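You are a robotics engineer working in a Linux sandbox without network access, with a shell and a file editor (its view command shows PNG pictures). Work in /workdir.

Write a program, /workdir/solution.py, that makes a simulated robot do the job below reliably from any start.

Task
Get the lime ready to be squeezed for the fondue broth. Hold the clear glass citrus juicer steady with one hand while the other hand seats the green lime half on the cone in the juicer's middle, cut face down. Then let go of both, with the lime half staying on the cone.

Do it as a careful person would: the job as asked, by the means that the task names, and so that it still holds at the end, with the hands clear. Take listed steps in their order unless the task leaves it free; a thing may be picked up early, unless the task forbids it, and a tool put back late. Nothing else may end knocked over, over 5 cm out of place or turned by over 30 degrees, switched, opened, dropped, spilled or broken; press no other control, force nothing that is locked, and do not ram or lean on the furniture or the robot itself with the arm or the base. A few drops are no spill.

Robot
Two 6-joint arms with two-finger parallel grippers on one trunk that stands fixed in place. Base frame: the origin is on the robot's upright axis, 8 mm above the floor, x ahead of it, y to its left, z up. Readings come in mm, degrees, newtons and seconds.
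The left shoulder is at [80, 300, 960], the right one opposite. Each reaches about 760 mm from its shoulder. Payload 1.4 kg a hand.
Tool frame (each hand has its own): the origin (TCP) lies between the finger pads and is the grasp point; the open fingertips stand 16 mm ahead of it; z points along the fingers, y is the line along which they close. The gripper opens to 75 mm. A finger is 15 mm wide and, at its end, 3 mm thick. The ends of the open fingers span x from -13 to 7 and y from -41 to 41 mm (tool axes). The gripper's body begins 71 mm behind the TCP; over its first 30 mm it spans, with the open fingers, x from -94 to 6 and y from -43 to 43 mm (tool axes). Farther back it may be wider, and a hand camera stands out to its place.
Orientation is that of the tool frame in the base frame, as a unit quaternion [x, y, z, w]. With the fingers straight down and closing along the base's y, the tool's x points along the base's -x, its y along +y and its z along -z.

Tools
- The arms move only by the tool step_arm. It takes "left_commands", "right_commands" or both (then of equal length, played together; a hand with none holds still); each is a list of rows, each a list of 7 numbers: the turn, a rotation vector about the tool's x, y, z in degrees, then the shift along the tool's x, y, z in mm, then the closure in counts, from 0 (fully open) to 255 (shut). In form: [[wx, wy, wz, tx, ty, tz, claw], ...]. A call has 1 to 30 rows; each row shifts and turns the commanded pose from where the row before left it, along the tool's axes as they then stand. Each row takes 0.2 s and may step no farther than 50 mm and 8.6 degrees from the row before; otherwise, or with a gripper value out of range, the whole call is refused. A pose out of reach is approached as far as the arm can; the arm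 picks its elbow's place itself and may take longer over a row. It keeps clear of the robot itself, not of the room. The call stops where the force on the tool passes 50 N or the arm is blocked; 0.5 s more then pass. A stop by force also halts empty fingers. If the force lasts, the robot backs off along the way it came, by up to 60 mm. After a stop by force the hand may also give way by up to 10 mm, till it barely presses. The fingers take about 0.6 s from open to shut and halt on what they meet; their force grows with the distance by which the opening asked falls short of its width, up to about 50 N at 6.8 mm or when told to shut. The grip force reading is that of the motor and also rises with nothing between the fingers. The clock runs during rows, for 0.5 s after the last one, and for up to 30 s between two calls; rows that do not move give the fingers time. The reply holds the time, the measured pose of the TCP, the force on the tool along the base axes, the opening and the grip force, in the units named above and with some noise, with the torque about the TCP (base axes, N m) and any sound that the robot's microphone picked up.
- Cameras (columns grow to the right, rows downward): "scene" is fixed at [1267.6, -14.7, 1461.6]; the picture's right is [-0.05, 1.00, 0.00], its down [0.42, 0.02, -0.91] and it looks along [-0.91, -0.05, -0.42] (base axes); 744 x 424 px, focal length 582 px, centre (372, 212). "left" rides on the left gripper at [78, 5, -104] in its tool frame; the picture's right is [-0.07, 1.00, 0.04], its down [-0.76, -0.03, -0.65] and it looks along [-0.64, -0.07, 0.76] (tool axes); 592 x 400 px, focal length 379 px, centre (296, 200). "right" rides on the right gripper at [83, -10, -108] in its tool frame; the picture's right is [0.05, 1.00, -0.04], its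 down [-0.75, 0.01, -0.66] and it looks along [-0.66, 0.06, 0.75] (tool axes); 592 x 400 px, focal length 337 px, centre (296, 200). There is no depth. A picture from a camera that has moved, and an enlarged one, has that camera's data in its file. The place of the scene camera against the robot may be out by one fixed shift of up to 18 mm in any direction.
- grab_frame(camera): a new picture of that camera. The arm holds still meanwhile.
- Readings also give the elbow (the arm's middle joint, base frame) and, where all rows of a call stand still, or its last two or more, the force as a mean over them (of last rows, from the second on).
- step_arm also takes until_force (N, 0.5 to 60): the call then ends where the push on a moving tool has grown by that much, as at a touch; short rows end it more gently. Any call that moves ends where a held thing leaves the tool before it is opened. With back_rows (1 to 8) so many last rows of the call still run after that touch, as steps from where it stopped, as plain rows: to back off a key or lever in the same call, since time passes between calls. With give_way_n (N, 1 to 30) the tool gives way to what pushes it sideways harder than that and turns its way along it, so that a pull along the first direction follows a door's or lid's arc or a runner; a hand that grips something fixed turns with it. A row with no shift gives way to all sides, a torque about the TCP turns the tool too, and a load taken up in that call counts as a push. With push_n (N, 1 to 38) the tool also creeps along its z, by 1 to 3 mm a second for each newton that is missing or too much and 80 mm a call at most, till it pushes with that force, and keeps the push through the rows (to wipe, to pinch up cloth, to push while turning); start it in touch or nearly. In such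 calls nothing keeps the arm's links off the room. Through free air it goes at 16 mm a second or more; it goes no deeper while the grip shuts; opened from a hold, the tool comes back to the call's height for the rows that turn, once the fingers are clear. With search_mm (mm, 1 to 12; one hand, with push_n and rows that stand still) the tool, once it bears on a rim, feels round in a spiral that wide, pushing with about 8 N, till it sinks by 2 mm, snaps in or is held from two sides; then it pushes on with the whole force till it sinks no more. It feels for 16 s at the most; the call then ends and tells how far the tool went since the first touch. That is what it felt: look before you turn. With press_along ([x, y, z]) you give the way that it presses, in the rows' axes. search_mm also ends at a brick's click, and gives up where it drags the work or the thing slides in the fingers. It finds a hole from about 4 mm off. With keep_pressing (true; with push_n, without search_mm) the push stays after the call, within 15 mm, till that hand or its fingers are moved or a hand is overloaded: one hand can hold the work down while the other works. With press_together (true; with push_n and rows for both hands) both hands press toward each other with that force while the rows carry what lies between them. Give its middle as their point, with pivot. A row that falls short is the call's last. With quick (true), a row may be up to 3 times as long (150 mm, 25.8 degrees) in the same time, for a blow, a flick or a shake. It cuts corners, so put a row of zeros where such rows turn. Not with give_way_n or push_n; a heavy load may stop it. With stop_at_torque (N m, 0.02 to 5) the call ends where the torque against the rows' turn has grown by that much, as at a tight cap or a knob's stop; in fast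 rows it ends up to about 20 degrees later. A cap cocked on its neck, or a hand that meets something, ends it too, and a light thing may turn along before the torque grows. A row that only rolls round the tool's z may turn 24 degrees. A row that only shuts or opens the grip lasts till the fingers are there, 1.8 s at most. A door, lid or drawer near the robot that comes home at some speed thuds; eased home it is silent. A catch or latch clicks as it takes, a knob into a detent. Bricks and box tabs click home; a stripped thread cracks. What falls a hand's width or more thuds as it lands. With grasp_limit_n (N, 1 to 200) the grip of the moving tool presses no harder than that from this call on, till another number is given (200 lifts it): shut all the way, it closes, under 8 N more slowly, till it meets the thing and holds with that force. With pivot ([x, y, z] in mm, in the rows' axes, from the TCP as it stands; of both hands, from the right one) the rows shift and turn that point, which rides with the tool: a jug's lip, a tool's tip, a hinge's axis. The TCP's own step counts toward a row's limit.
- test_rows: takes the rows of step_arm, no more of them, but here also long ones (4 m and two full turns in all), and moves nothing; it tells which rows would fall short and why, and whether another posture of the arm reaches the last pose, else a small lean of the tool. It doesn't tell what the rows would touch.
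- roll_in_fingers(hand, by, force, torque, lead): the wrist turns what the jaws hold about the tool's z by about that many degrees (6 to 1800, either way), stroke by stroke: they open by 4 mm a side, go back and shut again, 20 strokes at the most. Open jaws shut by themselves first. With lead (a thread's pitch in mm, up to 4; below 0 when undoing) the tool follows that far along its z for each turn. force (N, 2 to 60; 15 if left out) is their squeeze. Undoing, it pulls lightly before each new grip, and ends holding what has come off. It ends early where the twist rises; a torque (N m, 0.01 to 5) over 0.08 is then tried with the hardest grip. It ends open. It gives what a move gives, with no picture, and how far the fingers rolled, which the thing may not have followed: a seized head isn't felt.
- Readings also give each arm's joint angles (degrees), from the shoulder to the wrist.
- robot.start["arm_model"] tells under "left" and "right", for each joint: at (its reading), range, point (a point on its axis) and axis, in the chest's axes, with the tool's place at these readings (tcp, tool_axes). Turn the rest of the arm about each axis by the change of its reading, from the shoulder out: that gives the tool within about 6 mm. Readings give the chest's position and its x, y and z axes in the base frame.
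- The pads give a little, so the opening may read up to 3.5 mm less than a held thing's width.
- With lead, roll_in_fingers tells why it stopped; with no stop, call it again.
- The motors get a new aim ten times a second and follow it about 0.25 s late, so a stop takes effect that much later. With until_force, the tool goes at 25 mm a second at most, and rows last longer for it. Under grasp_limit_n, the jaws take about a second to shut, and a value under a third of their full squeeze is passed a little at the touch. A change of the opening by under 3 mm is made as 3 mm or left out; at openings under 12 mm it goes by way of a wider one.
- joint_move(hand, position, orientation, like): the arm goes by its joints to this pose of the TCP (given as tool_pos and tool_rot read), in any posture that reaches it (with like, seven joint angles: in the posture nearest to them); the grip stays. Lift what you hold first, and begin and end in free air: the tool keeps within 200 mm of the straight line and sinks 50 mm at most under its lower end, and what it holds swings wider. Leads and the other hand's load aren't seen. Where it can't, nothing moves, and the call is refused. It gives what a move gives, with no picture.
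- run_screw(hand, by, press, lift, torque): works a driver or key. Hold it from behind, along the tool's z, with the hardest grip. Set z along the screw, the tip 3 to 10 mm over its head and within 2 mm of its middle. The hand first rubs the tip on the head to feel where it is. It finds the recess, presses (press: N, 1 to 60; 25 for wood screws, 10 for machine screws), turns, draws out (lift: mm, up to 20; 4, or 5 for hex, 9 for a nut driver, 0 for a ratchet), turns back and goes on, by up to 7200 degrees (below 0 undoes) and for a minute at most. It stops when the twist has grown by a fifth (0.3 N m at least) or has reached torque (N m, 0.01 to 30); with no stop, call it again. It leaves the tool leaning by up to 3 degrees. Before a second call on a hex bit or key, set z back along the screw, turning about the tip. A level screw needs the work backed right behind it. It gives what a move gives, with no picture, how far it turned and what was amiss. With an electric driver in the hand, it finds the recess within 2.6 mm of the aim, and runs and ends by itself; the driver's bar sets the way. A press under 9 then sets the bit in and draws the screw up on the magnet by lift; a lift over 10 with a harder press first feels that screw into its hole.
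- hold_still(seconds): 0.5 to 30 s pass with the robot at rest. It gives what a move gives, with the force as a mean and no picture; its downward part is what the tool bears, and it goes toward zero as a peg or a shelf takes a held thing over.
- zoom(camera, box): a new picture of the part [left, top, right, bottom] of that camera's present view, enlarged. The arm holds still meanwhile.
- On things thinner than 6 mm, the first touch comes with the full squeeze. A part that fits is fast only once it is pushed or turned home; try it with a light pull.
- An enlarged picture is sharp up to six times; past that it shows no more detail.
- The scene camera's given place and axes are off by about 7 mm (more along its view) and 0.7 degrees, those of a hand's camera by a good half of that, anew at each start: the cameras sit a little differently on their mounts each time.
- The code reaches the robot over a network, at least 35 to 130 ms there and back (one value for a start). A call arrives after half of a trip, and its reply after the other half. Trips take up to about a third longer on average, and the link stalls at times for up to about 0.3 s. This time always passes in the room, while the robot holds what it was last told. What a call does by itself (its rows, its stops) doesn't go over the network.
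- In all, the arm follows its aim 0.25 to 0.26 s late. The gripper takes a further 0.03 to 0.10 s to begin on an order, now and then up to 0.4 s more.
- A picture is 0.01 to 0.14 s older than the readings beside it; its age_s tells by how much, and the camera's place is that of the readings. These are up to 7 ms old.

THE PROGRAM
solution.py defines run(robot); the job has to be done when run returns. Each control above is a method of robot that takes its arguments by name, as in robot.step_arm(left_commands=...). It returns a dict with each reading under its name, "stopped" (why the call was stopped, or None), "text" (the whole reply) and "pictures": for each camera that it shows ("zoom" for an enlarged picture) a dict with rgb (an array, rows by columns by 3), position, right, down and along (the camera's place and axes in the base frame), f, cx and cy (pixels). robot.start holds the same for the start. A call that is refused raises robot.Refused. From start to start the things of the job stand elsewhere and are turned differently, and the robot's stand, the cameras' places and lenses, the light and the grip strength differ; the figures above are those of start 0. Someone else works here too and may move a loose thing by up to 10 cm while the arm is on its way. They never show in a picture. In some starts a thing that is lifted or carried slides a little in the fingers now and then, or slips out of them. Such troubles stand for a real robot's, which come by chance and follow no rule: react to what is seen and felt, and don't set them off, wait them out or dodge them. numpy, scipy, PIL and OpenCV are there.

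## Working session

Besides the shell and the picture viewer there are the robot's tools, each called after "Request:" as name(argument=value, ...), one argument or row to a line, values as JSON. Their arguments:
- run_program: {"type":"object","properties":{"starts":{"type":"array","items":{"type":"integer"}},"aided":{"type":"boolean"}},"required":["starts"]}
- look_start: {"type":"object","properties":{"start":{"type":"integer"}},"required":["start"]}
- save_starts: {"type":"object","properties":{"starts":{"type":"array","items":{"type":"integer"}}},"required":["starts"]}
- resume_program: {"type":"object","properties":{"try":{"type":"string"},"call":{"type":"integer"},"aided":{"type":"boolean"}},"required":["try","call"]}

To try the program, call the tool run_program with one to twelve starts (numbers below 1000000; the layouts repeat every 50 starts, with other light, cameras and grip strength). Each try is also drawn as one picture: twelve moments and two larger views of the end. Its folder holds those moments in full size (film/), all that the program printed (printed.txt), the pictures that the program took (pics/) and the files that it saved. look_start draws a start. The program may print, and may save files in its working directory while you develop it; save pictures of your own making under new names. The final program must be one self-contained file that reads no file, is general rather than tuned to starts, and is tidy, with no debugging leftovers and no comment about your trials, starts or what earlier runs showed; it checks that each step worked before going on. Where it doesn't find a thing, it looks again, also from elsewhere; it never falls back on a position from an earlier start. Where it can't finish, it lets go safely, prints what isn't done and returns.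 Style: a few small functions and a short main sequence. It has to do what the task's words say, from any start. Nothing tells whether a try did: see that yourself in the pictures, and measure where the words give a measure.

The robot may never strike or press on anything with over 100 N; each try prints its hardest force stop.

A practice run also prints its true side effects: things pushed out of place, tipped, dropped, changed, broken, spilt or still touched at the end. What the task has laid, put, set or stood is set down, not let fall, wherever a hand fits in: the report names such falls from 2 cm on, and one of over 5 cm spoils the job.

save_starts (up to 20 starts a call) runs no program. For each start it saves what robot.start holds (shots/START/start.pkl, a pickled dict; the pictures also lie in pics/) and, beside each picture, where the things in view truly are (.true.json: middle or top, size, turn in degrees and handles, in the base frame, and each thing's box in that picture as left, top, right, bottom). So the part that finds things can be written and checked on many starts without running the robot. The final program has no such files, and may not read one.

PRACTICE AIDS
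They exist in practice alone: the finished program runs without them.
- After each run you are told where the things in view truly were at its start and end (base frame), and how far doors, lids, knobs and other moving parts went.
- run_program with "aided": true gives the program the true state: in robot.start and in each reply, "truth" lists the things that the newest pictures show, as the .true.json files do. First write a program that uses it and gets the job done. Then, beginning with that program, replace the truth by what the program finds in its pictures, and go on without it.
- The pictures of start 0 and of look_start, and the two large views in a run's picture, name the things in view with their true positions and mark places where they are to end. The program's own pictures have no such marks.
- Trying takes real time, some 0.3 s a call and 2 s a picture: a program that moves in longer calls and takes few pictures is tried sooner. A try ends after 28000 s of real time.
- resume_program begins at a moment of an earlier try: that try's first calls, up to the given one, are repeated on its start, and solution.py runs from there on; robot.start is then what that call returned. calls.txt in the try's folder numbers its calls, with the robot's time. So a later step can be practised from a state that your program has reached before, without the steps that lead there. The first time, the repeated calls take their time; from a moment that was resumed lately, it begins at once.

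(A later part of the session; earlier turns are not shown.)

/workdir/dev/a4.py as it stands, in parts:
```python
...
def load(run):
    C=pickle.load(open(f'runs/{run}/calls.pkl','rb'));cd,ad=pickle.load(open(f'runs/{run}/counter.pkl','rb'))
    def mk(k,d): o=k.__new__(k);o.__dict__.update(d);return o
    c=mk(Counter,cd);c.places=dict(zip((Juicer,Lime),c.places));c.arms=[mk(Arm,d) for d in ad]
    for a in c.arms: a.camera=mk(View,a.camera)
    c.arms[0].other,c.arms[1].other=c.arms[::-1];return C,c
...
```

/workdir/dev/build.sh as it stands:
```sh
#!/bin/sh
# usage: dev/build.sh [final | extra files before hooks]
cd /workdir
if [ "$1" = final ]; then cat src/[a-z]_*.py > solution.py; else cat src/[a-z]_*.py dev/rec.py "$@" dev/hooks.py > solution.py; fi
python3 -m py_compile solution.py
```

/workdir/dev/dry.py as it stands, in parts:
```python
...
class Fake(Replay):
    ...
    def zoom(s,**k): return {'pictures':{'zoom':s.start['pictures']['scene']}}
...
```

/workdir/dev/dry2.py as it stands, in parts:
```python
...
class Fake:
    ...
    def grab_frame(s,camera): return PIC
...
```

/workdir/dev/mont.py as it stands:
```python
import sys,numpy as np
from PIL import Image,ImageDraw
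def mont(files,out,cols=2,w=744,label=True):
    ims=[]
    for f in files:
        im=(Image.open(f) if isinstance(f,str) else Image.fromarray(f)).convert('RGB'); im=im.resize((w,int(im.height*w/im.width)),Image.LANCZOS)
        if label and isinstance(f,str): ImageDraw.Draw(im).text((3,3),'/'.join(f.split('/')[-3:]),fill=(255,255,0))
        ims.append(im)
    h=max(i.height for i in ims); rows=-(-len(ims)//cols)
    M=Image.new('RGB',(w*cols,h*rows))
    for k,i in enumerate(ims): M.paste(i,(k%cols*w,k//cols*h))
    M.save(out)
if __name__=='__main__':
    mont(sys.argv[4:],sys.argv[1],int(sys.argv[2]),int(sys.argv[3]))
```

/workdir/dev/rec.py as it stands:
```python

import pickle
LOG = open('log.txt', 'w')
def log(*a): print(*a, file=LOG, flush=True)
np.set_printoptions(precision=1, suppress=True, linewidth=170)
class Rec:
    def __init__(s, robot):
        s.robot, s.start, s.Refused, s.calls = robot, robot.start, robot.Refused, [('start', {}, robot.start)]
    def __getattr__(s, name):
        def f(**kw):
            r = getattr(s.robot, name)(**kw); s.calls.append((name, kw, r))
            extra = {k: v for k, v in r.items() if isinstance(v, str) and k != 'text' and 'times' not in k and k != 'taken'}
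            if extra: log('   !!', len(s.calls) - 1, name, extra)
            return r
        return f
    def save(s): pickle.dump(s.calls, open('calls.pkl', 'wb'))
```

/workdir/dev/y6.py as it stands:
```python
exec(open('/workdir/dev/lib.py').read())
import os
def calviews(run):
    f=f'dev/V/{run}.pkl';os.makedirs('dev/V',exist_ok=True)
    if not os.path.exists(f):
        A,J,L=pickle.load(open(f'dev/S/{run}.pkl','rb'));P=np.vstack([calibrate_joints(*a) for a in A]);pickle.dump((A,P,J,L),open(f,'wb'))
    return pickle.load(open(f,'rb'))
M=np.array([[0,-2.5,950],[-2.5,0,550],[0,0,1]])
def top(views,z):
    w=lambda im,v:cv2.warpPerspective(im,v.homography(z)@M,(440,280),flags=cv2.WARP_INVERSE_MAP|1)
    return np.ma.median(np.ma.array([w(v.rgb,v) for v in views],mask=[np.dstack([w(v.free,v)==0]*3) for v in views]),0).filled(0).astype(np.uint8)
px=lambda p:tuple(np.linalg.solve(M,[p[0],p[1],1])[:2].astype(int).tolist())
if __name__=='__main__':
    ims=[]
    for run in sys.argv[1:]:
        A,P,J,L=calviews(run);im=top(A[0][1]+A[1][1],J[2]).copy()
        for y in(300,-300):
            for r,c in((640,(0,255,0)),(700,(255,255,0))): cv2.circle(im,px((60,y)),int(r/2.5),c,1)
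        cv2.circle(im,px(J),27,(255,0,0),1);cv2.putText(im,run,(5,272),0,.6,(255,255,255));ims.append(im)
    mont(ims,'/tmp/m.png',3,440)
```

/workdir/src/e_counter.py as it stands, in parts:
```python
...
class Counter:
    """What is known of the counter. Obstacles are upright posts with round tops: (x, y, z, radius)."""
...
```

View /workdir/runs/034_start52/film.png

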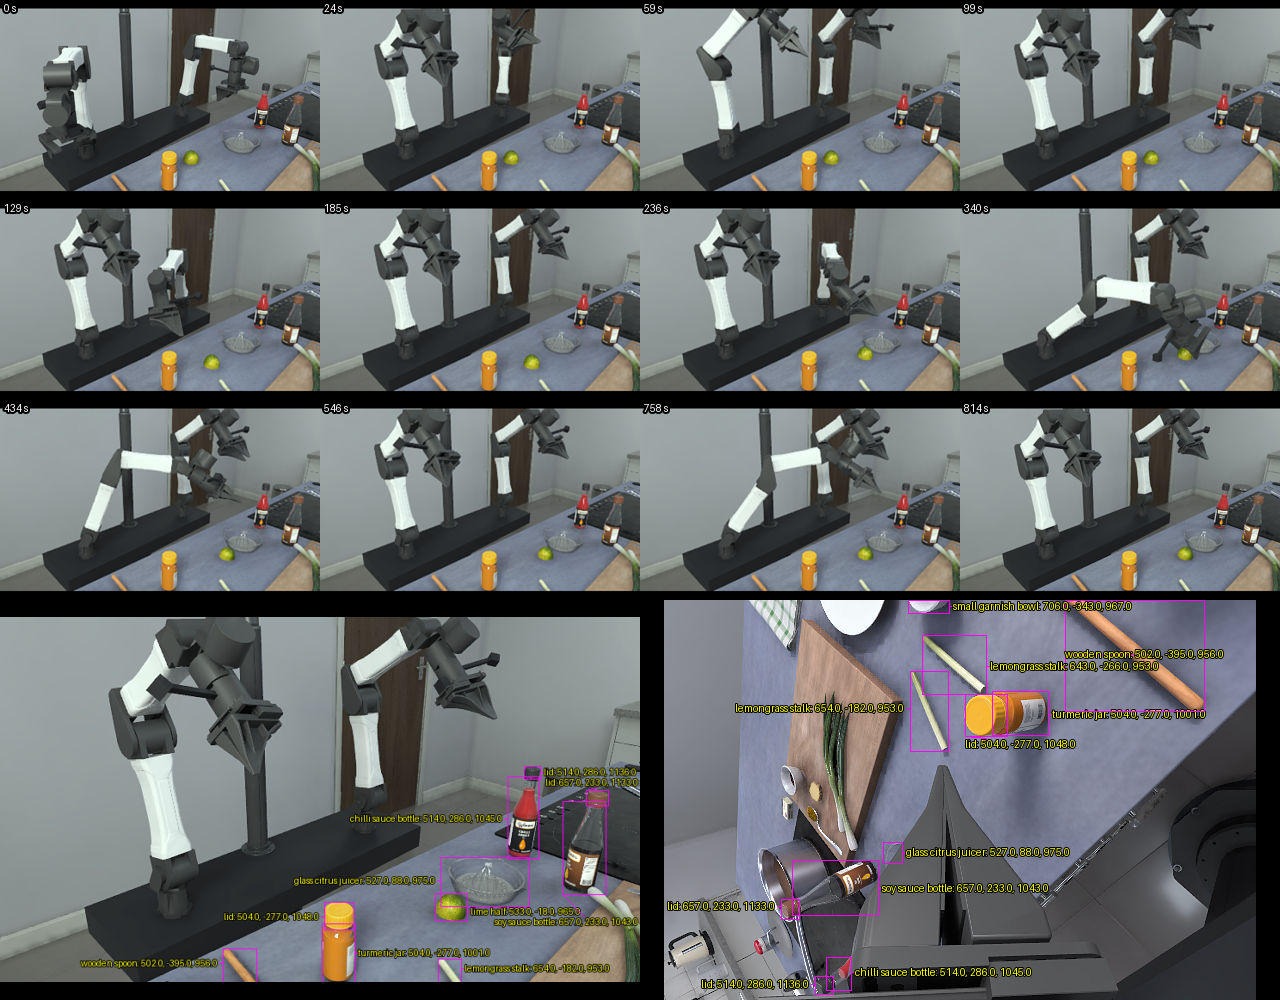

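```bash
cd /workdir && python3 dev/sum.py 035 && grep -v settle runs/035_start52/log.txt | cut -c1-150 | head -90
```

```text
== 035_start52 L1@98 None; L2@104 None; 
  SHUT@149 l c0.01 t44 s0 w49.8 tcp-L 1,3,16 at 11,-179,0; H1(.28) 2,0,-1; H1(.36) 11,-46,0; 
  HOLD@164 r True o70 t54 s20 up2 w5.4 wait -26,41,68 Jt0; H2(.27) 3,1,0; over 1,-1,56 t0; over 2,-2,42 t1; OPEN@177 l c0.10 t46 s0 1,-2,30 Jt0; OPEN@180 w5.7 F5.4 Jt0
40 locate Fingers 6 reach 13 0.46 [-3.4 -3.2 -1.2  0. ]
40 survey left [ 0.2  0.3  0.1  4.2 -0.8  0.4] 723
76 locate Fingers 6 reach 13 0.48 [-4.2  2.9  2.9  0. ]
76 survey right [-0.   0.4  0.1  1.2 -0.7 -1.5] 422
76 locate Juicer 12 reach 270.0 0.60 [536.1  75.8 947.3  97. ] err [ 2.1 -0.2 -0.7 -1.8]
76 locate Lime 12 reach 270.0 0.83 [ 464.5 -130.3  950.2   95.7] err [-0.5 -5.3  2.2 -3.2]
76 locate Juicer 12 reach 40.0 0.57 [532.8  69.8 950.1  96.8] err [-1.2 -6.2  2.1 -1.9]
76 sight handle err -3
76 locate Juicer 12 reach 40.0 0.60 [536.4  75.4 946.6  97.3] err [ 2.4 -0.6 -1.4 -1.5]
76 sight handle err -2
76 locate Edge 12 reach 110.0 0.09 [361.   75.4 921.6   6.7]
76 __init__ z 946.620706676376 true 948.0 posts 196 tall 42
76 put_pose left cost 0.00 tilt 42 slope 0 q4 2 q5 -1
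76 pick_pose left cost 0.00 tilt 42 slope 0 q4 2 q5 -1
76 rim_pose right cost 0.20 tilt 56 slope 21 q4 36 q5 -3
76 press_pose right cost 0.29 tilt 62 slope 62 q4 19 q5 81
76 seating_cost left 0.70
76 put_pose right cost 0.01 tilt 44 slope -0 q4 1 q5 2
76 pick_pose right cost 0.01 tilt 42 slope -0 q4 1 q5 1
76 rim_pose left cost 1.22 tilt 50 slope -19 q4 -7 q5 -18
76 press_pose left cost 0.36 tilt 68 slope 68 q4 -6 q5 92
76 seating_cost right 1.24
76 put_pose left cost 0.00 tilt 42 slope 0 q4 2 q5 -1
76 pick_pose left cost 0.00 tilt 42 slope 0 q4 2 q5 -1
82 locate Juicer 2 reach 40.0 0.51 [536.1  72.5 950.3  97.2] err [ 2.1 -3.5  2.3 -1.5]
82 sight handle err -2
82 rim_pose right cost 0.18 tilt 54 slope 20 q4 27 q5 5
82 press_pose right cost 0.30 tilt 60 slope 60 q4 31 q5 72
89 locate Juicer 2 reach 40.0 0.44 [534.4  77.2 948.8  97.4] err [ 0.4  1.2  0.8 -1.3]
89 sight handle err -2
95 locate Lime 2 reach 40.0 0.49 [ 466.1 -124.2  948.3   99.5] err [1.1 0.8 0.3 0.7]
95 pick_pose left cost 0.00 tilt 42 slope 0 q4 2 q5 -1
98 locate Lime 1 reach 12 None
104 locate Lime 2 reach 40.0 None
116 locate Lime 4 reach 270.0 0.60 [ 552.  -102.8  945.6   95.3] err [ 5.  -4.8 -2.4 -3.5]
122 locate Lime 2 reach 40.0 0.53 [550.  -97.9 947.3  99.5] err [ 3.   0.1 -0.7  0.7]
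123 put_pose left cost 0.00 tilt 42 slope 0 q4 2 q5 -1
123 pick_pose left cost 0.01 tilt 44 slope 0 q4 1 q5 -1
123 rim_pose right cost 0.20 tilt 54 slope 20 q4 27 q5 5
123 press_pose right cost 0.29 tilt 62 slope 62 q4 19 q5 81
123 seating_cost left 0.71
123 put_pose right cost 0.01 tilt 44 slope -0 q4 1 q5 2
123 pick_pose right cost 0.01 tilt 42 slope 0 q4 1 q5 1
123 rim_pose left cost 1.33 tilt 50 slope -19 q4 -7 q5 -18
123 press_pose left cost 0.35 tilt 68 slope 68 q4 -6 q5 92
123 seating_cost right 1.34
123 put_pose left cost 0.00 tilt 42 slope 0 q4 2 q5 -1
123 pick_pose left cost 0.01 tilt 44 slope 0 q4 1 q5 -1
129 locate Juicer 2 reach 40.0 0.53 [536.2  74.2 948.4  97.9] err [ 2.2 -1.8  0.4 -0.8]
129 sight handle err -2
129 rim_pose right cost 0.14 tilt 54 slope 20 q4 27 q5 5
129 press_pose right cost 0.26 tilt 62 slope 62 q4 19 q5 81
136 locate Juicer 2 reach 40.0 0.43 [536.   77.8 947.8  98.5] err [ 2.   1.8 -0.2 -0.3]
136 sight handle err -2
142 locate Lime 2 reach 40.0 0.52 [547.7 -97.2 949.4  98.8] err [ 0.7  0.8  1.4 -0.1]
142 pick_pose left cost 0.01 tilt 44 slope 0 q4 2 q5 -1
145 locate Lime 1 reach 12 0.47 [549.6 -94.1 950.1  98.8] err [ 2.6  3.9  2.1 -0.1]
149 shut left w 49.8 tcp-L [ 1.2  3.1 16.5] L-J [  11. -179.    0.] tiltL 0 J [534.  76. 948.] 0
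154 locate HiddenJuicer 1 reach 14 0.28 [536.5  75.6 947.4  98.5] err [ 2.5 -0.4 -0.6 -0.3]
155 locate HiddenJuicer 1 reach 60 0.36 [545.   30.5 947.8  98.5] err [ 11.  -45.5  -0.2  -0.3]
163 shut right w 5.4 tcp-L [ 69.1 -92.9 -30.9] L-J [-26.  41.  68.] tiltL 5 J [535.  75. 948.] 0
164 hold_juicer right True open 70 tilt 54 slope 20 q4 27 q5 5 over 2 w 5.4 L-J [-26.  41.  68.] tiltL 5 J [535.  75. 948.] 0
167 locate HiddenJuicer 2 reach 24 0.27 [537.7  75.8 947.8  98.5] err [ 2.7  0.8 -0.2 -0.3]
167 put_pose left cost 0.10 tilt 46 slope 0 q4 -15 q5 16
177 before open left w 49.5 6.5 aim-pose [0.3 0.3 2.1] L-J [ 1. -2. 30.] tiltL 3 J [536.  75. 948.] 0
179 let_go left L-J [ 1. -1. 29.] tiltL 2 J [536.  75. 948.] 0
180 before open right w 5.7 5.4 aim-pose [0.3 1.9 8. ] L-J [ 1. -1. 29.] tiltL 2 J [536.  75. 948.] 0
182 let_go right L-J [ 1. -1. 29.] tiltL 2 J [536.  75. 948.] 0
189 locate Juicer 2 reach 40.0 0.44 [537.5  75.6 947.3  98.1] err [ 1.5  0.6 -0.7 -0.6]
189 sight handle err 0
195 locate Lime 2 reach 40.0 0.61 [537.7  74.3 976.   99.3] err [ 0.7  0.3 -1.   0.4]
```

```bash
cd /workdir && awk '{printf "%s%s", ($4=="step_arm"?"s":($4=="grab_frame"?"G":"Z")), (NR%100==0?"\n":"")}' runs/034_start52/calls.txt; echo; ls runs/034_start52/pics | wc -l;  ls runs/034_start52/pics | tail -5; cat dev/dry2.py
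```

```text
ssssssGssGssGssGssGssGssGssGssGssGssGssGssGssGssGssGssGssGssGssGssGssGssGssGssGssGsssGssGssGssGssGss
GssGssGssGssGssGssGssGsssGssGsssGssGssGssGssGssssssssssGssGssGssGssGssGssGssGssGssGsssGssGsssGssGssG
ssGssGsssssssssssGZsssssssssGZssssssssssssssssssssssssssssGssGssGssGsssGssGsssGssGssGssGssGsssssssss
ssGssGssGssGsssGssGsssGssGssGssGssGssGssGsssGssGsssGssGssGssGssGssGssGsssGssGsssGssGssGssGssGssGssGs
ssGssGsssGssGssGssGssGssGssGsss
242
470_left.png
474_left.json
474_left.png
477_left.json
477_left.png
"""planning dry run on cached surveys: dry2.py [seed] runs...  (kinematic robot, perfect sight; seed>0 moves the lime first)"""
exec(open('/workdir/dev/y6.py').read().split("if __name")[0])
class Fake:
    class Refused(Exception): pass
    def step_arm(s,**kw):
        h='left' if 'left_commands' in kw else 'right';rows=np.array(kw[h+'_commands']);a=s.arms[h=='right'];assert len(rows)<=30 and np.linalg.norm(rows[:,:3],axis=1).max()<8.6 and np.linalg.norm(rows[:,3:6],axis=1).max()<50
        p=np.array(s.state[h+'_tool_pos']);R=Rotation.from_quat(s.state[h+'_tool_rot']);Q=[a.q]
        for r in rows: p=p+R.apply(r[3:6]);R=R*Rotation.from_rotvec(r[:3],degrees=True);Q.append(inverse(a.base,p,R.as_matrix()))
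        Q=np.array(Q);P=a.pose(Q)[0];w=(255-r[6])/3.4;w0=s.state[h+'_grip_width'];rot=a.pose(Q[-1])[1];d=f'{h[0]} t{np.degrees(tilt_of(rot)):.0f}'
        if w==0:
            w=w0 if w0 in(47,6,0) else 47 if np.linalg.norm(P[0]-s.L[:3])<30 else 6 if np.linalg.norm(P[0]-s.J[:3])<90 and P[0,2]<s.J[2]+50 else 0
            if w==47: s.L[:3]+=P[-1]-P[0]
            if w!=w0 and w: s.ev.append(f'PICK {d}' if w==47 else f'RIM {d} s{np.degrees(np.arcsin(rot[2,1])):.0f} h{np.degrees(np.arccos(unit((P[0]-s.J[:3])[:2])@s.c.handle_side()[:2])):.0f}')
            on=P[:,2]<s.L[2]+25
            if w==0 and on.sum()>3 and np.hypot(*(P[on][0]-s.L[:3])[:2])<12: s.L[:2]+=(P[on][-1]-P[on][0])[:2];s.ev.append(f'SLIDE {d} {(P[on][-1]-P[on][0])[:2].round()}') if np.ptp(P[:,:2],axis=0).max()>5 else 0
        elif w0==47: s.ev.append(f'at{(s.L-s.J)[:3].round()}');s.L[:3]=s.J[:3]+30*UP if np.linalg.norm((s.L-s.J)[:2])<15 else [*s.L[:2],s.J[2]];s.ev.append(f'PUT {d} s{np.degrees(np.arcsin(rot[2,1])):.0f}')
        c,r=a.spheres(Q,w)
        def gap(O,post):
            v=c[:,:,None]-O[:,:3]
            if post: v[...,2]=np.maximum(v[...,2],0)
            return np.linalg.norm(v,axis=-1)-r[:,None]-O[:,3]
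        for k,g in dict(clutter=gap(s.c.clutter,1).min(),arm=gap(a.other.obstacle(),0).min(),juicer=gap(s.c.posts(Juicer)[len(s.c.clutter):],1)[:,5:].min(),top=np.where(s.c.depth(c)>-15,c[...,2]-r-s.J[2],99)[:,5:].min()).items():
            if g<(1 if k=='top' else 2): s.ev.append(f'!{k}{g:.0f}')
        s.state={**s.state,h+'_tool_pos':p,h+'_tool_rot':R.as_quat(),h+'_grip_width':w};return s.state
    def grab_frame(s,camera): return PIC
Counter.scene_view=lambda *a:View(PIC['pictures']['scene'])
PIC=pickle.load(open('shots/0/start.pkl','rb'));real=locate;seed=int(sys.argv[1])
_h=hold_juicer
def hold_juicer(c,a,q,o): R.ev.append(f'wait{(R.L-R.J)[:3].round()}');r=_h(c,a,q,o);o or R.ev.append(f'PRESS t{np.degrees(tilt_of(a.pose(q)[1])):.0f}');return r or not o
runs=sys.argv[2:] or sorted({f[10:-4]:f[6:-4] for f in sorted(glob.glob('dev/S/*.pkl'))}.values())
for run in runs:
    A,P,J,L=calviews(run);R=Fake();R.J,R.L,R.ev,R.state=J.copy(),L.copy(),[],dict(stopped=None,text='');R.arms=[a[0] for a in A]
    for a,o in zip(R.arms,R.arms[::-1]):
        a.robot,a.other,a.aim=R,o,survey_stations(a)[-1];p,r=forward(a.base,a.aim)[3:];R.state.update({a.hand+'_tool_pos':p,a.hand+'_tool_rot':Rotation.from_matrix(r).as_quat(),a.hand+'_grip_width':0});a.read(R.state)
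    survey=lambda a:(A[a.hand=='right'][1],P[int(a.hand=='right')::2]);locate=real;c=R.c=Counter(R,R.arms)
    g=np.random.default_rng(seed+int(J[0]))
    for _ in range(999*(seed>0)):
        n=L[:3]+turn(2,g.uniform(0,7))[:,0]*g.uniform(60,110)
        if c.depth(n)>45 and nearness(n[None],35,c.posts(Juicer),True)<.5: R.L[:3]=n;break
    L0=R.L[:2].copy()
    def locate(thing,views,guess,reach,*a): p=(R.L if thing is Lime else R.J).copy();return p if (abs(p-guess)[:3]<reach[:3]+3).all() else None
    t=time.process_time()
    try: ok=any(R.ev.append('|') or move_lime(c) for _ in range(8))
    except Unfinished as e: ok=e
    print(run[9:],J[:2].round(),L0.round(),*[e for e,f in zip(R.ev,['']+R.ev) if e!=f or e=='|'],ok,'%.0fs'%(time.process_time()-t),flush=True)
```

```bash
cd /workdir && ls runs/034_start52/pics/*.png | sed 's#.*/##' | tr '\n' ' '; echo; cat runs/034_start52/pics/474_left.json; python3 dev/mont.py /tmp/m.png 6 300 $(ls runs/034_start52/pics/*.png | sed -n 47,82p)
```

```text
000_left.png 000_right.png 000_scene.png 009_left.png 012_left.png 016_left.png 019_left.png 022_left.png 026_left.png 029_left.png 033_left.png 036_left.png 039_left.png 043_left.png 046_left.png 050_right.png 053_right.png 056_right.png 060_right.png 063_right.png 067_right.png 070_right.png 073_right.png 077_right.png 080_right.png 083_right.png 087_right.png 091_right.png 095_right.png 100_left.png 104_left.png 108_left.png 111_left.png 115_left.png 119_left.png 122_left.png 126_left.png 129_left.png 132_left.png 136_left.png 139_left.png 143_left.png 149_right.png 152_right.png 157_left.png 161_left.png 164_left.png 168_left.png 171_left.png 184_left.png 187_left.png 190_left.png 194_left.png 197_left.png 200_left.png 203_left.png 207_left.png 210_left.png 213_left.png 218_left.png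 221_left.png 226_right.png 229_right.png 233_right.png 236_right.png 239_right.png 252_right.png 253_zoom.png 264_right.png 265_zoom.png 297_right.png 300_right.png 303_right.png 306_right.png 311_right.png 314_right.png 318_left.png 321_left.png 325_left.png 328_left.png 331_left.png 344_left.png 347_left.png 350_left.png 353_left.png 358_right.png 361_right.png 365_left.png 369_left.png 372_left.png 375_left.png 378_left.png 381_left.png 384_left.png 389_right.png 392_right.png 396_left.png 400_left.png 403_left.png 406_left.png 409_left.png 412_left.png 415_left.png 420_right.png 423_right.png 427_left.png 430_left.png 434_left.png 437_left.png 440_left.png 443_left.png 446_left.png 451_right.png 454_right.png 458_left.png 461_left.png 464_left.png 467_left.png 470_left.png 474_left.png 477_left.png 
{"position": [426.6, -6.9, 1140.0], "right": [-0.2166, 0.6345, -0.742], "down": [0.4657, 0.7352, 0.4927], "along": [0.858, -0.2388, -0.4546], "f": 361.0, "cx": 296.0, "cy": 200.0, "age_s": 0.1}
```

View /tmp/m.png

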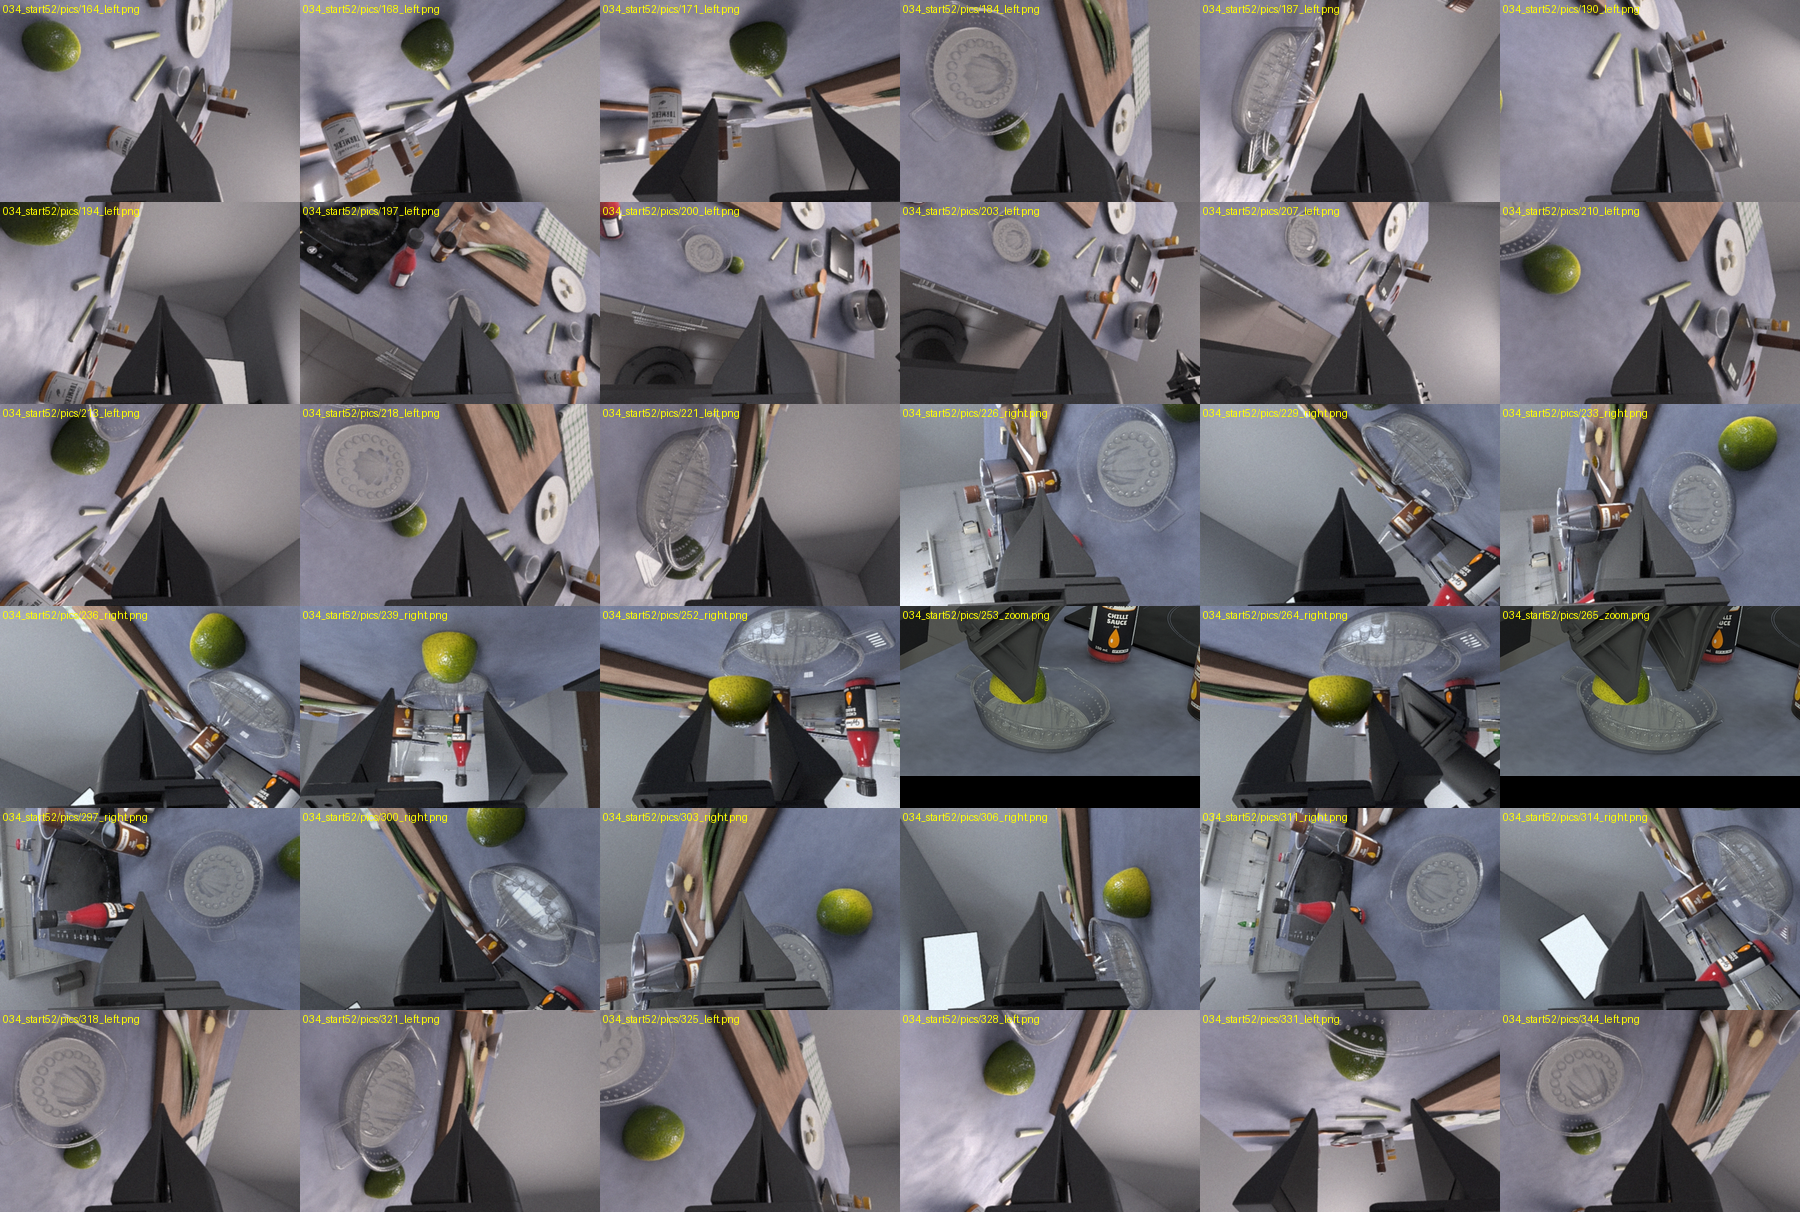

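```bash
cd /workdir && cat dev/mkres.py; cat dev/x8.py; sed -n 228,260p runs/034_start52/calls.txt | tr '\n' ';'; sed -n 288,304p runs/034_start52/calls.txt | tr '\n' ';'
```

```text
"""mkres.py run call -> dev/res.py (restore(robot) gives the calibrated Counter), prints the call number for resume_program"""
import sys,base64,pickle,numpy as np
from scipy.spatial.transform import Rotation
run,n=sys.argv[1],int(sys.argv[2]);C=pickle.load(open(f'/workdir/runs/{run}/calls.pkl','rb'));aim={}
for h in('left','right'):
    p=np.array(C[0][2][h+'_tool_pos']);r=Rotation.from_quat(C[0][2][h+'_tool_rot'])
    for c in C[:n+1]:
        for w in c[1].get(h+'_commands',[]): p=p+r.apply(w[3:6]);r=r*Rotation.from_rotvec(w[:3],degrees=True);o=(255-w[6])/3.4
    aim[h]=(p.tolist(),r.as_matrix().tolist(),o)
open('/workdir/dev/res.py','w').write(f'''
def restore(robot):
    import base64
    cd,ad=pickle.loads(base64.b64decode({base64.b64encode(open(f'/workdir/runs/{run}/counter.pkl','rb').read())!r}))
    def mk(k,d): o=k.__new__(k);o.__dict__.update(d);return o
    c=mk(Counter,cd);c.robot=robot;c.places=dict(zip((Juicer,Lime),c.places));c.arms=[mk(Arm,d) for d in ad]
    for a in c.arms:
        a.robot=robot;a.camera=mk(View,a.camera);a.read(robot.start);p,r,a.opening={aim!r}[a.hand];a.aim=inverse(a.base,np.array(p),np.array(r))
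    c.arms[0].other,c.arms[1].other=c.arms[::-1]
    return c
''')
print(C[n][0],C[n][2]['t']);print(*[l[:80] for l in open(f'/workdir/runs/{run}/calls.txt') if f" {C[n][2]['t']}" in l[:40]])

def run(robot):
    global LIME_FORCE
    LIME_FORCE=6
    c=restore(robot);snap([520,-50,860],300);a=c.arms[1]
    for k in range(5):
        p=c.places[Lime]=tplace(Lime);c.z=p[2];q,cost=pick_pose(c,a,p,0.72);ok=grip_lime(c,a,q);snap(p[:3]);ok=ok and lift_lime(a);q0=a.aim;m=[]
        for j in range(8):
            if not ok: break
            ok=a.move(a.shifted(q0,np.array([0,-120.*(j%2==0),0])),step=15);pos,rot=a.pose();L=truth()['lime half']
            m.append(f"{a.width} {((L['centre']-pos)@rot).round()} t{L['tilt']}")
        log('X',k,*m)
        if not ok: robot.hold_still(seconds=2);snap(p[:3]);log('X lost',st())
        release(c,a)
        if truth()['lime half']['tilt']>20: break
    c.travel(a,parked(a))
228 378.1 s step_arm;229 378.2 s grab_frame;230 378.3 s zoom;231 382.6 s step_arm;232 384.3 s step_arm;233 385.5 s step_arm;234 386.7 s step_arm;235 388.0 s step_arm;236 389.2 s step_arm;237 390.4 s step_arm;238 392.1 s step_arm;239 394.1 s step_arm;240 400.9 s step_arm;241 401.7 s step_arm;242 407.1 s step_arm;243 408.3 s step_arm;244 409.7 s step_arm;245 410.9 s step_arm;246 412.2 s step_arm;247 413.4 s step_arm;248 415.4 s step_arm;249 416.6 s step_arm;250 417.9 s step_arm;251 419.1 s step_arm;252 420.4 s step_arm;253 421.6 s step_arm;254 423.4 s step_arm;255 425.9 s step_arm;256 428.1 s step_arm;257 434.1 s step_arm;258 434.9 s step_arm;259 435.0 s grab_frame;260 439.9 s step_arm;288 495.0 s grab_frame;289 499.1 s step_arm;290 499.9 s step_arm;291 500.0 s grab_frame;292 502.7 s step_arm;293 504.2 s step_arm;294 505.4 s step_arm;295 506.9 s step_arm;296 511.1 s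 step_arm;297 513.2 s step_arm;298 516.6 s step_arm;299 518.0 s step_arm;300 520.0 s step_arm;301 523.1 s step_arm;302 523.9 s step_arm;303 524.1 s grab_frame;304 527.8 s step_arm;
```

```bash
cd /workdir && cat > solution.py <<'E'
def run(robot):
    print(robot.start['text'][:900])
    r=robot.zoom(camera='scene',box=[330,230,530,344])
    robot.grab_frame(camera='right');r=robot.grab_frame(camera='scene')
    print([(t['name'],t.get('centre'),t.get('top'),t.get('tilt')) for t in r['truth'] if 'lime' in t['name'] or 'juicer' in t['name']])
E
```

```text
(no output)
```

Request:
resume_program(
  try="034_start52",
  call=237,
  aided=true,
)

```text
start 52: the program ran to its end; ended at 391 s after 3 calls; force stops 0; side effects: juicer is still touched; lime half is still touched; picture: runs/036_start52/film.png
truly, at the start (base frame, mm): glass citrus juicer middle [524.0, 75.0, 975.0], turned 96.0 degrees; lime half middle [465.0, -125.0, 965.0], turned -97.0 degrees; juicer cone top [534.0, 76.0, 977.0], turned -125.0 degrees; chilli sauce bottle middle [514.0, 286.0, 1045.0], turned 32.0 degrees; lid middle [514.0, 286.0, 1136.0], turned 32.0 degrees; four zone key middle [463.0, 478.0, 953.0], slid to -0.0 (shut 0.0, open 2.0); wooden spoon middle [502.0, -395.0, 956.0], turned -9.0 degrees; fondue pot middle [509.0, -634.0, 1003.0], turned -73.0 degrees; lid middle [504.0, -277.0, 1048.0], turned -154.0 degrees; turmeric jar middle [504.0, -277.0, 1001.0], turned -154.0 degrees; soy sauce bottle middle [657.0, 233.0, 1043.0], turned -43.0 degrees; lid middle [657.0, 233.0, 1133.0], turned -43.0 degrees; top utensil unit drawer middle [608.0, 90.0, 819.0], slid to 0.0 (shut 0.0, open 503.0)
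truly, at the end (base frame, mm): glass citrus juicer middle [527.0, 77.0, 975.0], turned 98.0 degrees; lime half middle [537.0, 80.0, 1017.0], turned -113.0 degrees; juicer cone top [537.0, 78.0, 977.0], turned -123.0 degrees; chilli sauce bottle middle [514.0, 286.0, 1045.0], turned 32.0 degrees; soy sauce bottle middle [657.0, 233.0, 1043.0], turned -43.0 degrees; top utensil unit drawer middle [608.0, 90.0, 819.0], slid to 0.0 (shut 0.0, open 503.0); spring onion middle [738.0, 140.0, 980.0], turned -90.0 degrees; lid middle [657.0, 233.0, 1133.0], turned -43.0 degrees; lid middle [514.0, 286.0, 1136.0], turned 32.0 degrees; spring onion middle [780.0, 119.0, 980.0], turned -91.0 degrees; spring onion leaf middle [803.0, 7.0, 976.0], turned to 0.0 degrees (shut -70.0, open 70.0); spring onion leaf middle [812.0, 15.0, 975.0], turned to -0.0 degrees (shut -70.0, open 70.0); lemongrass stalk middle [654.0, -182.0, 953.0], turned -30.0 degrees; teaspoon middle [808.0, 237.0, 979.0], turned -10.0 degrees; second utensil unit drawer middle [608.0, 90.0, 667.0], slid to 0.0 (shut 0.0, open 503.0); oak chopping board middle [865.0, 58.0, 959.0], turned -90.0 degrees
truly, parts that move: four zone key slides from 0 (shut) to 2 (open) mm: -0 at the start, -0 to -0 on the way, -0 at the end; top utensil unit drawer slides from 0 (shut) to 503 (open) mm: 0 at the start, 0 to 0 on the way, 0 at the end; spring onion leaf turns from -70 (shut) to 70 (open) degrees: 0 at the start, 0 to 0 on the way, 0 at the end; spring onion leaf turns from -70 (shut) to 70 (open) degrees: -0 at the start, -0 to -0 on the way, -0 at the end; second utensil unit drawer slides from 0 (shut) to 503 (open) mm: 0 at the start, 0 to 0 on the way, 0 at the end; spring onion leaf turns from -70 (shut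) to 70 (open) degrees: 0 at the start, 0 to 0 on the way, 0 at the end
t: 390.4
left_tool_pos: [538.1, 139.8, 999.6]
left_tool_rot: [-0.004, 0.896, -0.182, 0.404]
left_ft_force: [-4.4, 1.4, -0.3]
left_mean force: [-2.66, 0.57, -0.06]
left_ft_torque: [-0.1, 0.05, -0.06]
left_grip_width: 5.4
left_grip_force: 7.5
left_joint angles: [14.4, 15.7, 0.0, 96.3, 15.8, 82.4, 18.6]
left_elbow: [148.7, 277.1, 1213.9]
right_tool_pos: [534.8, 77.9, 1025.9]
right_tool_rot: [-0.504, 0.748, 0.239, 0.36]
right_ft_force: [5.0, 2.2, -0.3]
right_mean force: [5.27, 3.27, 0.29]
right_ft_torque: [-0.04, 0.02, 0.06]
right_grip_width: 47.4
right_grip_force: 8.1
right_joint angles: [33.1, 56.7, 0.0, 20.9, 56.7, 63.9, -23.7]
right_elbow: [262.1, -168.9, 1105.1]
right joints allow a turn about the tool's z of: [0.0, -90.0]
chest position: [-0.1, -0.1, 960.0]
chest axes: [[1.0, 0.0, 0.0], [0.0, 1.0, 0.0], [0.0, 0.0, 1.0]]
[('glass citrus juicer', [527.0, 77.0, 975.0], None, 0), ('lime half', [537.0, 80.0, 1017.0], None, 8), ('juicer cone', None, [537.0, 78.0, 977.0], None)]
```

```bash
cd /workdir && dev/build.sh final; ls runs | tail -2; python3 dev/mont.py /tmp/m.png 2 700 $(ls runs/036*/pics/*.png | tail -3)
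```

```text
035_start52
036_start52
```

View /tmp/m.png

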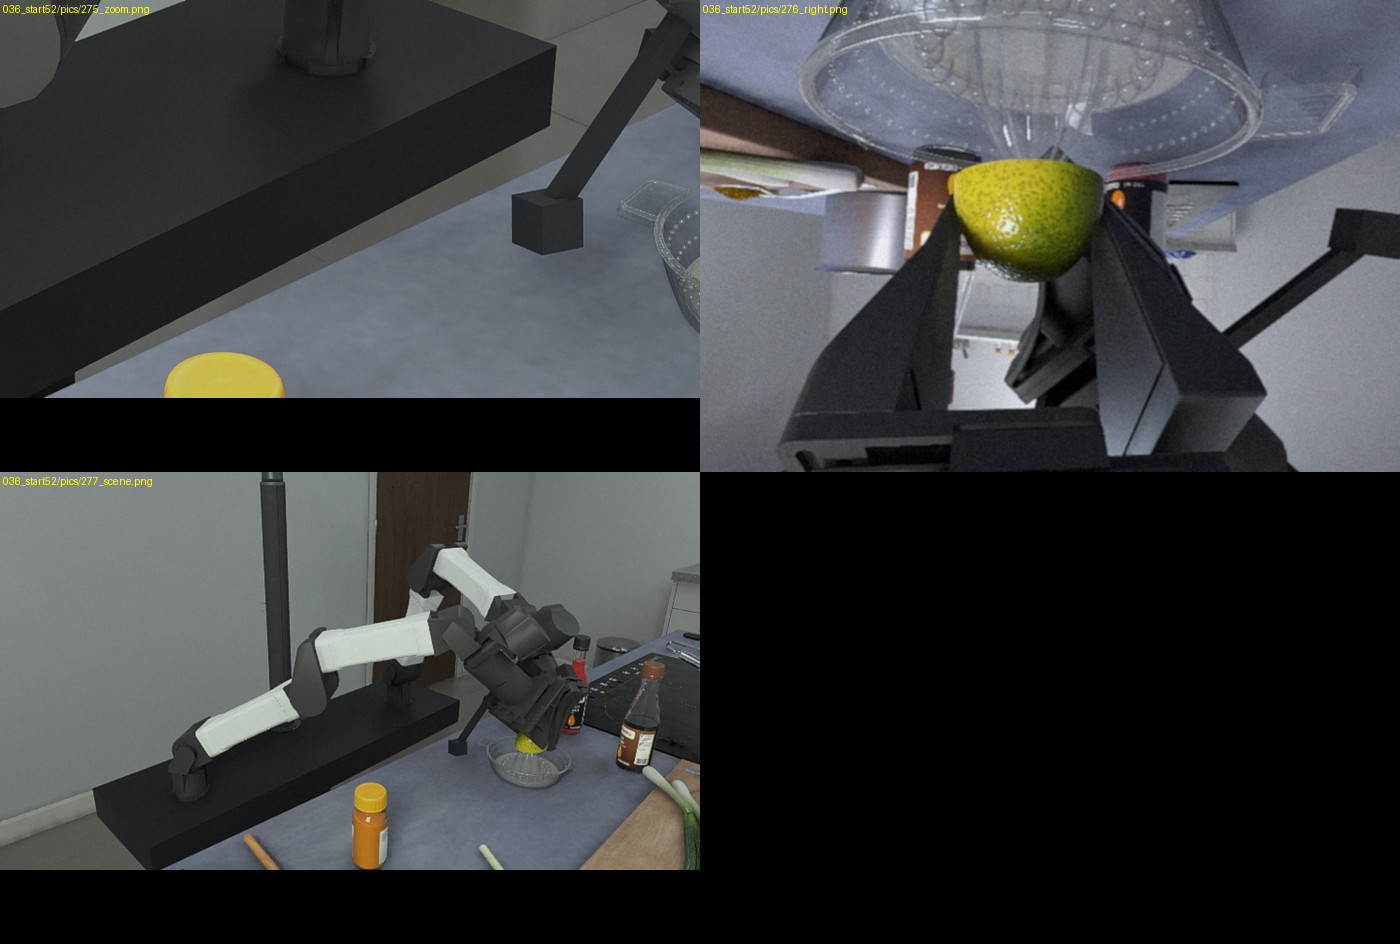

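```bash
cd /workdir; python3 - <<'E'
import glob,re,numpy as np
E=[]
for f in sorted(glob.glob('runs/0[23][0-9]_*/log.txt')):
    if int(f[5:8])<29: continue
    for l in open(f):
        if ' settle ' in l:
            e=[float(x) for x in re.search(r'err \[(.*?)\]',l)[1].split()];E.append(e)
            if np.linalg.norm(e)>3.5: print(f[5:16],l.split()[0],e)
E=np.array(E);print(len(E),np.percentile(np.linalg.norm(E,axis=1),[50,80,90,95]))
for f in sorted(glob.glob('runs/0[23][0-9]_*/log.txt')):
    for l in open(f):
        if 'Lime 1 reach 12' in l: print(l.split()[6],end=' ')
E
python3 dev/mont.py /tmp/m.png 4 400 runs/034_start52/pics/{331,378,409,440}_left.png; cat dev/a7.py | head -20; OMP_NUM_THREADS=1 python3 dev/a7.py | tail -20
```

```text
029_start9/ 125 [3.8, -1.1, 7.7]
030_start20 119 [4.2, 0.0, 3.2]
030_start24 167 [-1.2, -0.1, 4.1]
030_start30 120 [-0.3, -0.2, 5.3]
030_start31 118 [0.9, -0.1, 6.3]
030_start9/ 173 [0.1, -2.9, -2.9]
030_start9/ 189 [4.9, -0.7, 6.3]
030_start9/ 276 [0.8, -1.9, 8.1]
033_start19 142 [1.9, -0.6, -12.6]
033_start22 139 [-0.3, -0.2, -3.5]
033_start22 152 [5.2, -1.2, 10.7]
033_start33 182 [0.7, -0.2, -5.6]
033_start9/ 204 [-2.2, 3.9, 4.0]
148 [1.30384048 1.9421621  2.95143533 5.52991755]
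None 0.71 0.65 0.69 0.47 0.48 0.51 0.50 0.54 0.82 0.82 0.91 0.91 0.90 0.86 0.57 0.66 0.87 0.75 0.68 0.70 0.64 0.66 None 0.89 0.78 0.67 0.86 0.83 0.65 0.75 0.86 0.88 0.84 0.73 0.87 0.75 0.75 0.73 0.72 0.65 0.55 0.73 0.78 0.75 None 0.66 0.82 0.74 0.90 0.78 0.49 0.72 0.39 0.43 0.79 0.80 0.76 0.76 0.78 0.80 0.82 0.78 0.79 0.75 0.79 0.78 0.88 0.91 0.92 0.67 0.87 0.78 0.72 0.94 0.75 None 0.47 """jumps of things while no hand is near"""
import pickle,sys,glob,numpy as np
np.set_printoptions(precision=0,suppress=True);N=0
for pre in sys.argv[1:]:
  for d in sorted(glob.glob(f'runs/{pre}*/calls.pkl')):
    last={};o=[];N+=1;P=None
    for n,(name,kw,r) in enumerate(pickle.load(open(d,'rb'))):
        P0=P
        if 'left_tool_pos' in r: P=np.array([r['left_tool_pos'],r['right_tool_pos']])
        for t in r.get('truth',[]):
            if 'centre' not in t: continue
            p=np.array(t['centre'],float);k=t['name']
            if k in('lime half','glass citrus juicer'):
                if k in last and np.linalg.norm(p-last[k])>25:
                    g=np.linalg.norm(P0-last[k],axis=1).min()
                    if g>(60 if k[0]=='l' else 0): o.append(f'{k[0]}@{n} {(p-last[k])[:2]} d{g:.0f}>{np.linalg.norm(P-last[k],axis=1).min():.0f}')
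                last[k]=p
    if o: print(d[5:-10],*o)
print(N)
0
```

View /tmp/m.png

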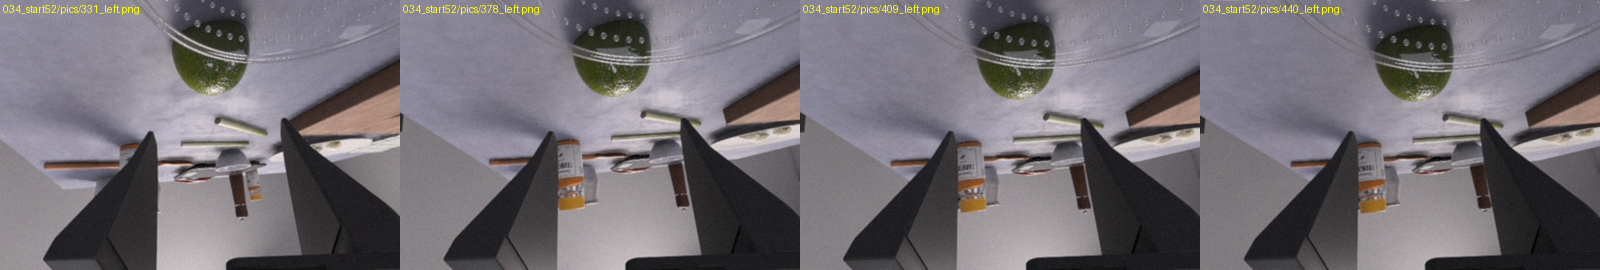

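```bash
cd /workdir && OMP_NUM_THREADS=1 python3 dev/a7.py 02 03 | cut -c1-150; cat dev/a6.py; cat > dev/b1.py <<'E'
"""collect lime sightings -> dev/LS.pkl"""
import glob,pickle,numpy as np
O=[]
for f in sorted(glob.glob('runs/*/loc.pkl')):
    for n,name,views,guess,reach,r,t,TR in pickle.load(open(f,'rb')):
        if name=='Lime' and 'lime half' in TR and len(views)<=12: O.append((f[5:-8],n,views,guess,reach,r,t,TR['lime half'].get('tilt')))
pickle.dump(O,open('dev/LS.pkl','wb'));import collections;print(collections.Counter((len(o[2]),o[4][0],o[5] is None) for o in O))
E
python3 dev/b1.py; ls -la dev/LS.pkl
```

```text
020_start11 l@90 [ 48. -31.] d114>66
020_start12 l@91 [-81.  -3.] d118>53
020_start15 l@89 [-85.   5.] d106>56
020_start17 l@91 [ 9. 46.] d91>51 l@92 [ 8. 51.] d68>67
020_start7 l@91 [-20.  45.] d79>51 l@92 [-17.  36.] d71>71 g@197 [  8. -40.] d50>57 g@245 [35.  2.] d38>52
022_start19 l@84 [41. 61.] d123>55
022_start23 l@157 [62. 20.] d122>77
022_start9 l@85 [-26. -66.] d67>67
025_start22 g@18 [-20. -22.] d64>65 g@20 [-30. -28.] d65>71 g@22 [22. 23.] d65>79 g@24 [25. 25.] d65>79
027_start22 g@69 [89. 43.] d81>80
030_start22 g@129 [22. 29.] d116>88 g@139 [-33. -24.] d105>105
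030_start24 l@89 [17. 67.] d85>44
030_start9 g@282 [-35. -26.] d63>405 l@305 [ 75. -56.] d60>62
035_start52 l@96 [65. 21.] d125>71
49
"""upright vs upturned template on recorded close looks"""
exec(open('dev/a4.py').read().split("if __name")[0])
class Up(Lime):
    sure=-9
    @staticmethod
    def outline(eye, places):
        sight = unit(places[:, None, :3] - eye)
        across = unit(np.cross(sight, UP))
        outward = circle(40)[:, :1] * across + circle(40)[:, 1:2] * np.cross(sight, across)
        return (places[:, None, :3] + places[:, None, 3:] * (Lime.radii*UP-Lime.outermost(-outward)))[:, None]
def mk(k,d): o=k.__new__(k);o.__dict__.update(d);return o
rows=[]
for pre in sys.argv[1:]:
  for d in sorted(glob.glob(f'runs/{pre}*/loc.pkl')):
    for n,name,V,guess,reach,r,t,T in pickle.load(open(d,'rb')):
        if name=='Lime' and len(V)==2 and r is not None:
            V=[mk(View,v) for v in V];Lime.sure=-9;r=locate(Lime,V,np.r_[t[:3],r[3]],np.array([20,20,18,0]));u=locate(Up,V,r,np.array([15,15,15,0]));a,b=agreement(Lime,V,r[None],2)[0],agreement(Up,V,u[None],2)[0]
            rows.append([100*b/a,100*a,100*b,T['lime half']['tilt'],int(d.split('start')[1][:-8]),n])
rows=np.array(sorted(rows)).round().astype(int);print(len(rows),np.median(rows,0));print(rows[rows[:,3]<=15][-10:].tolist(),np.sort(rows[rows[:,3]<=15][:,1])[:12]);print(rows[rows[:,3]>15][:,[0,1,3]].tolist())
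Counter({(2, np.float64(40.0), False): 212, (1, np.int64(12), False): 74, (12, np.float64(270.0), False): 50, (2, np.float64(40.0), True): 30, (4, np.float64(270.0), False): 27, (1, np.int64(10), False): 25, (1, np.int64(25), False): 19, (1, np.int64(10), True): 10, (1, np.int64(12), True): 4, (4, np.float64(270.0), True): 3, (1, np.float64(270.0), False): 3})
-rw-r--r-- 1 agent agent 1454362583 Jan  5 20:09 dev/LS.pkl
```

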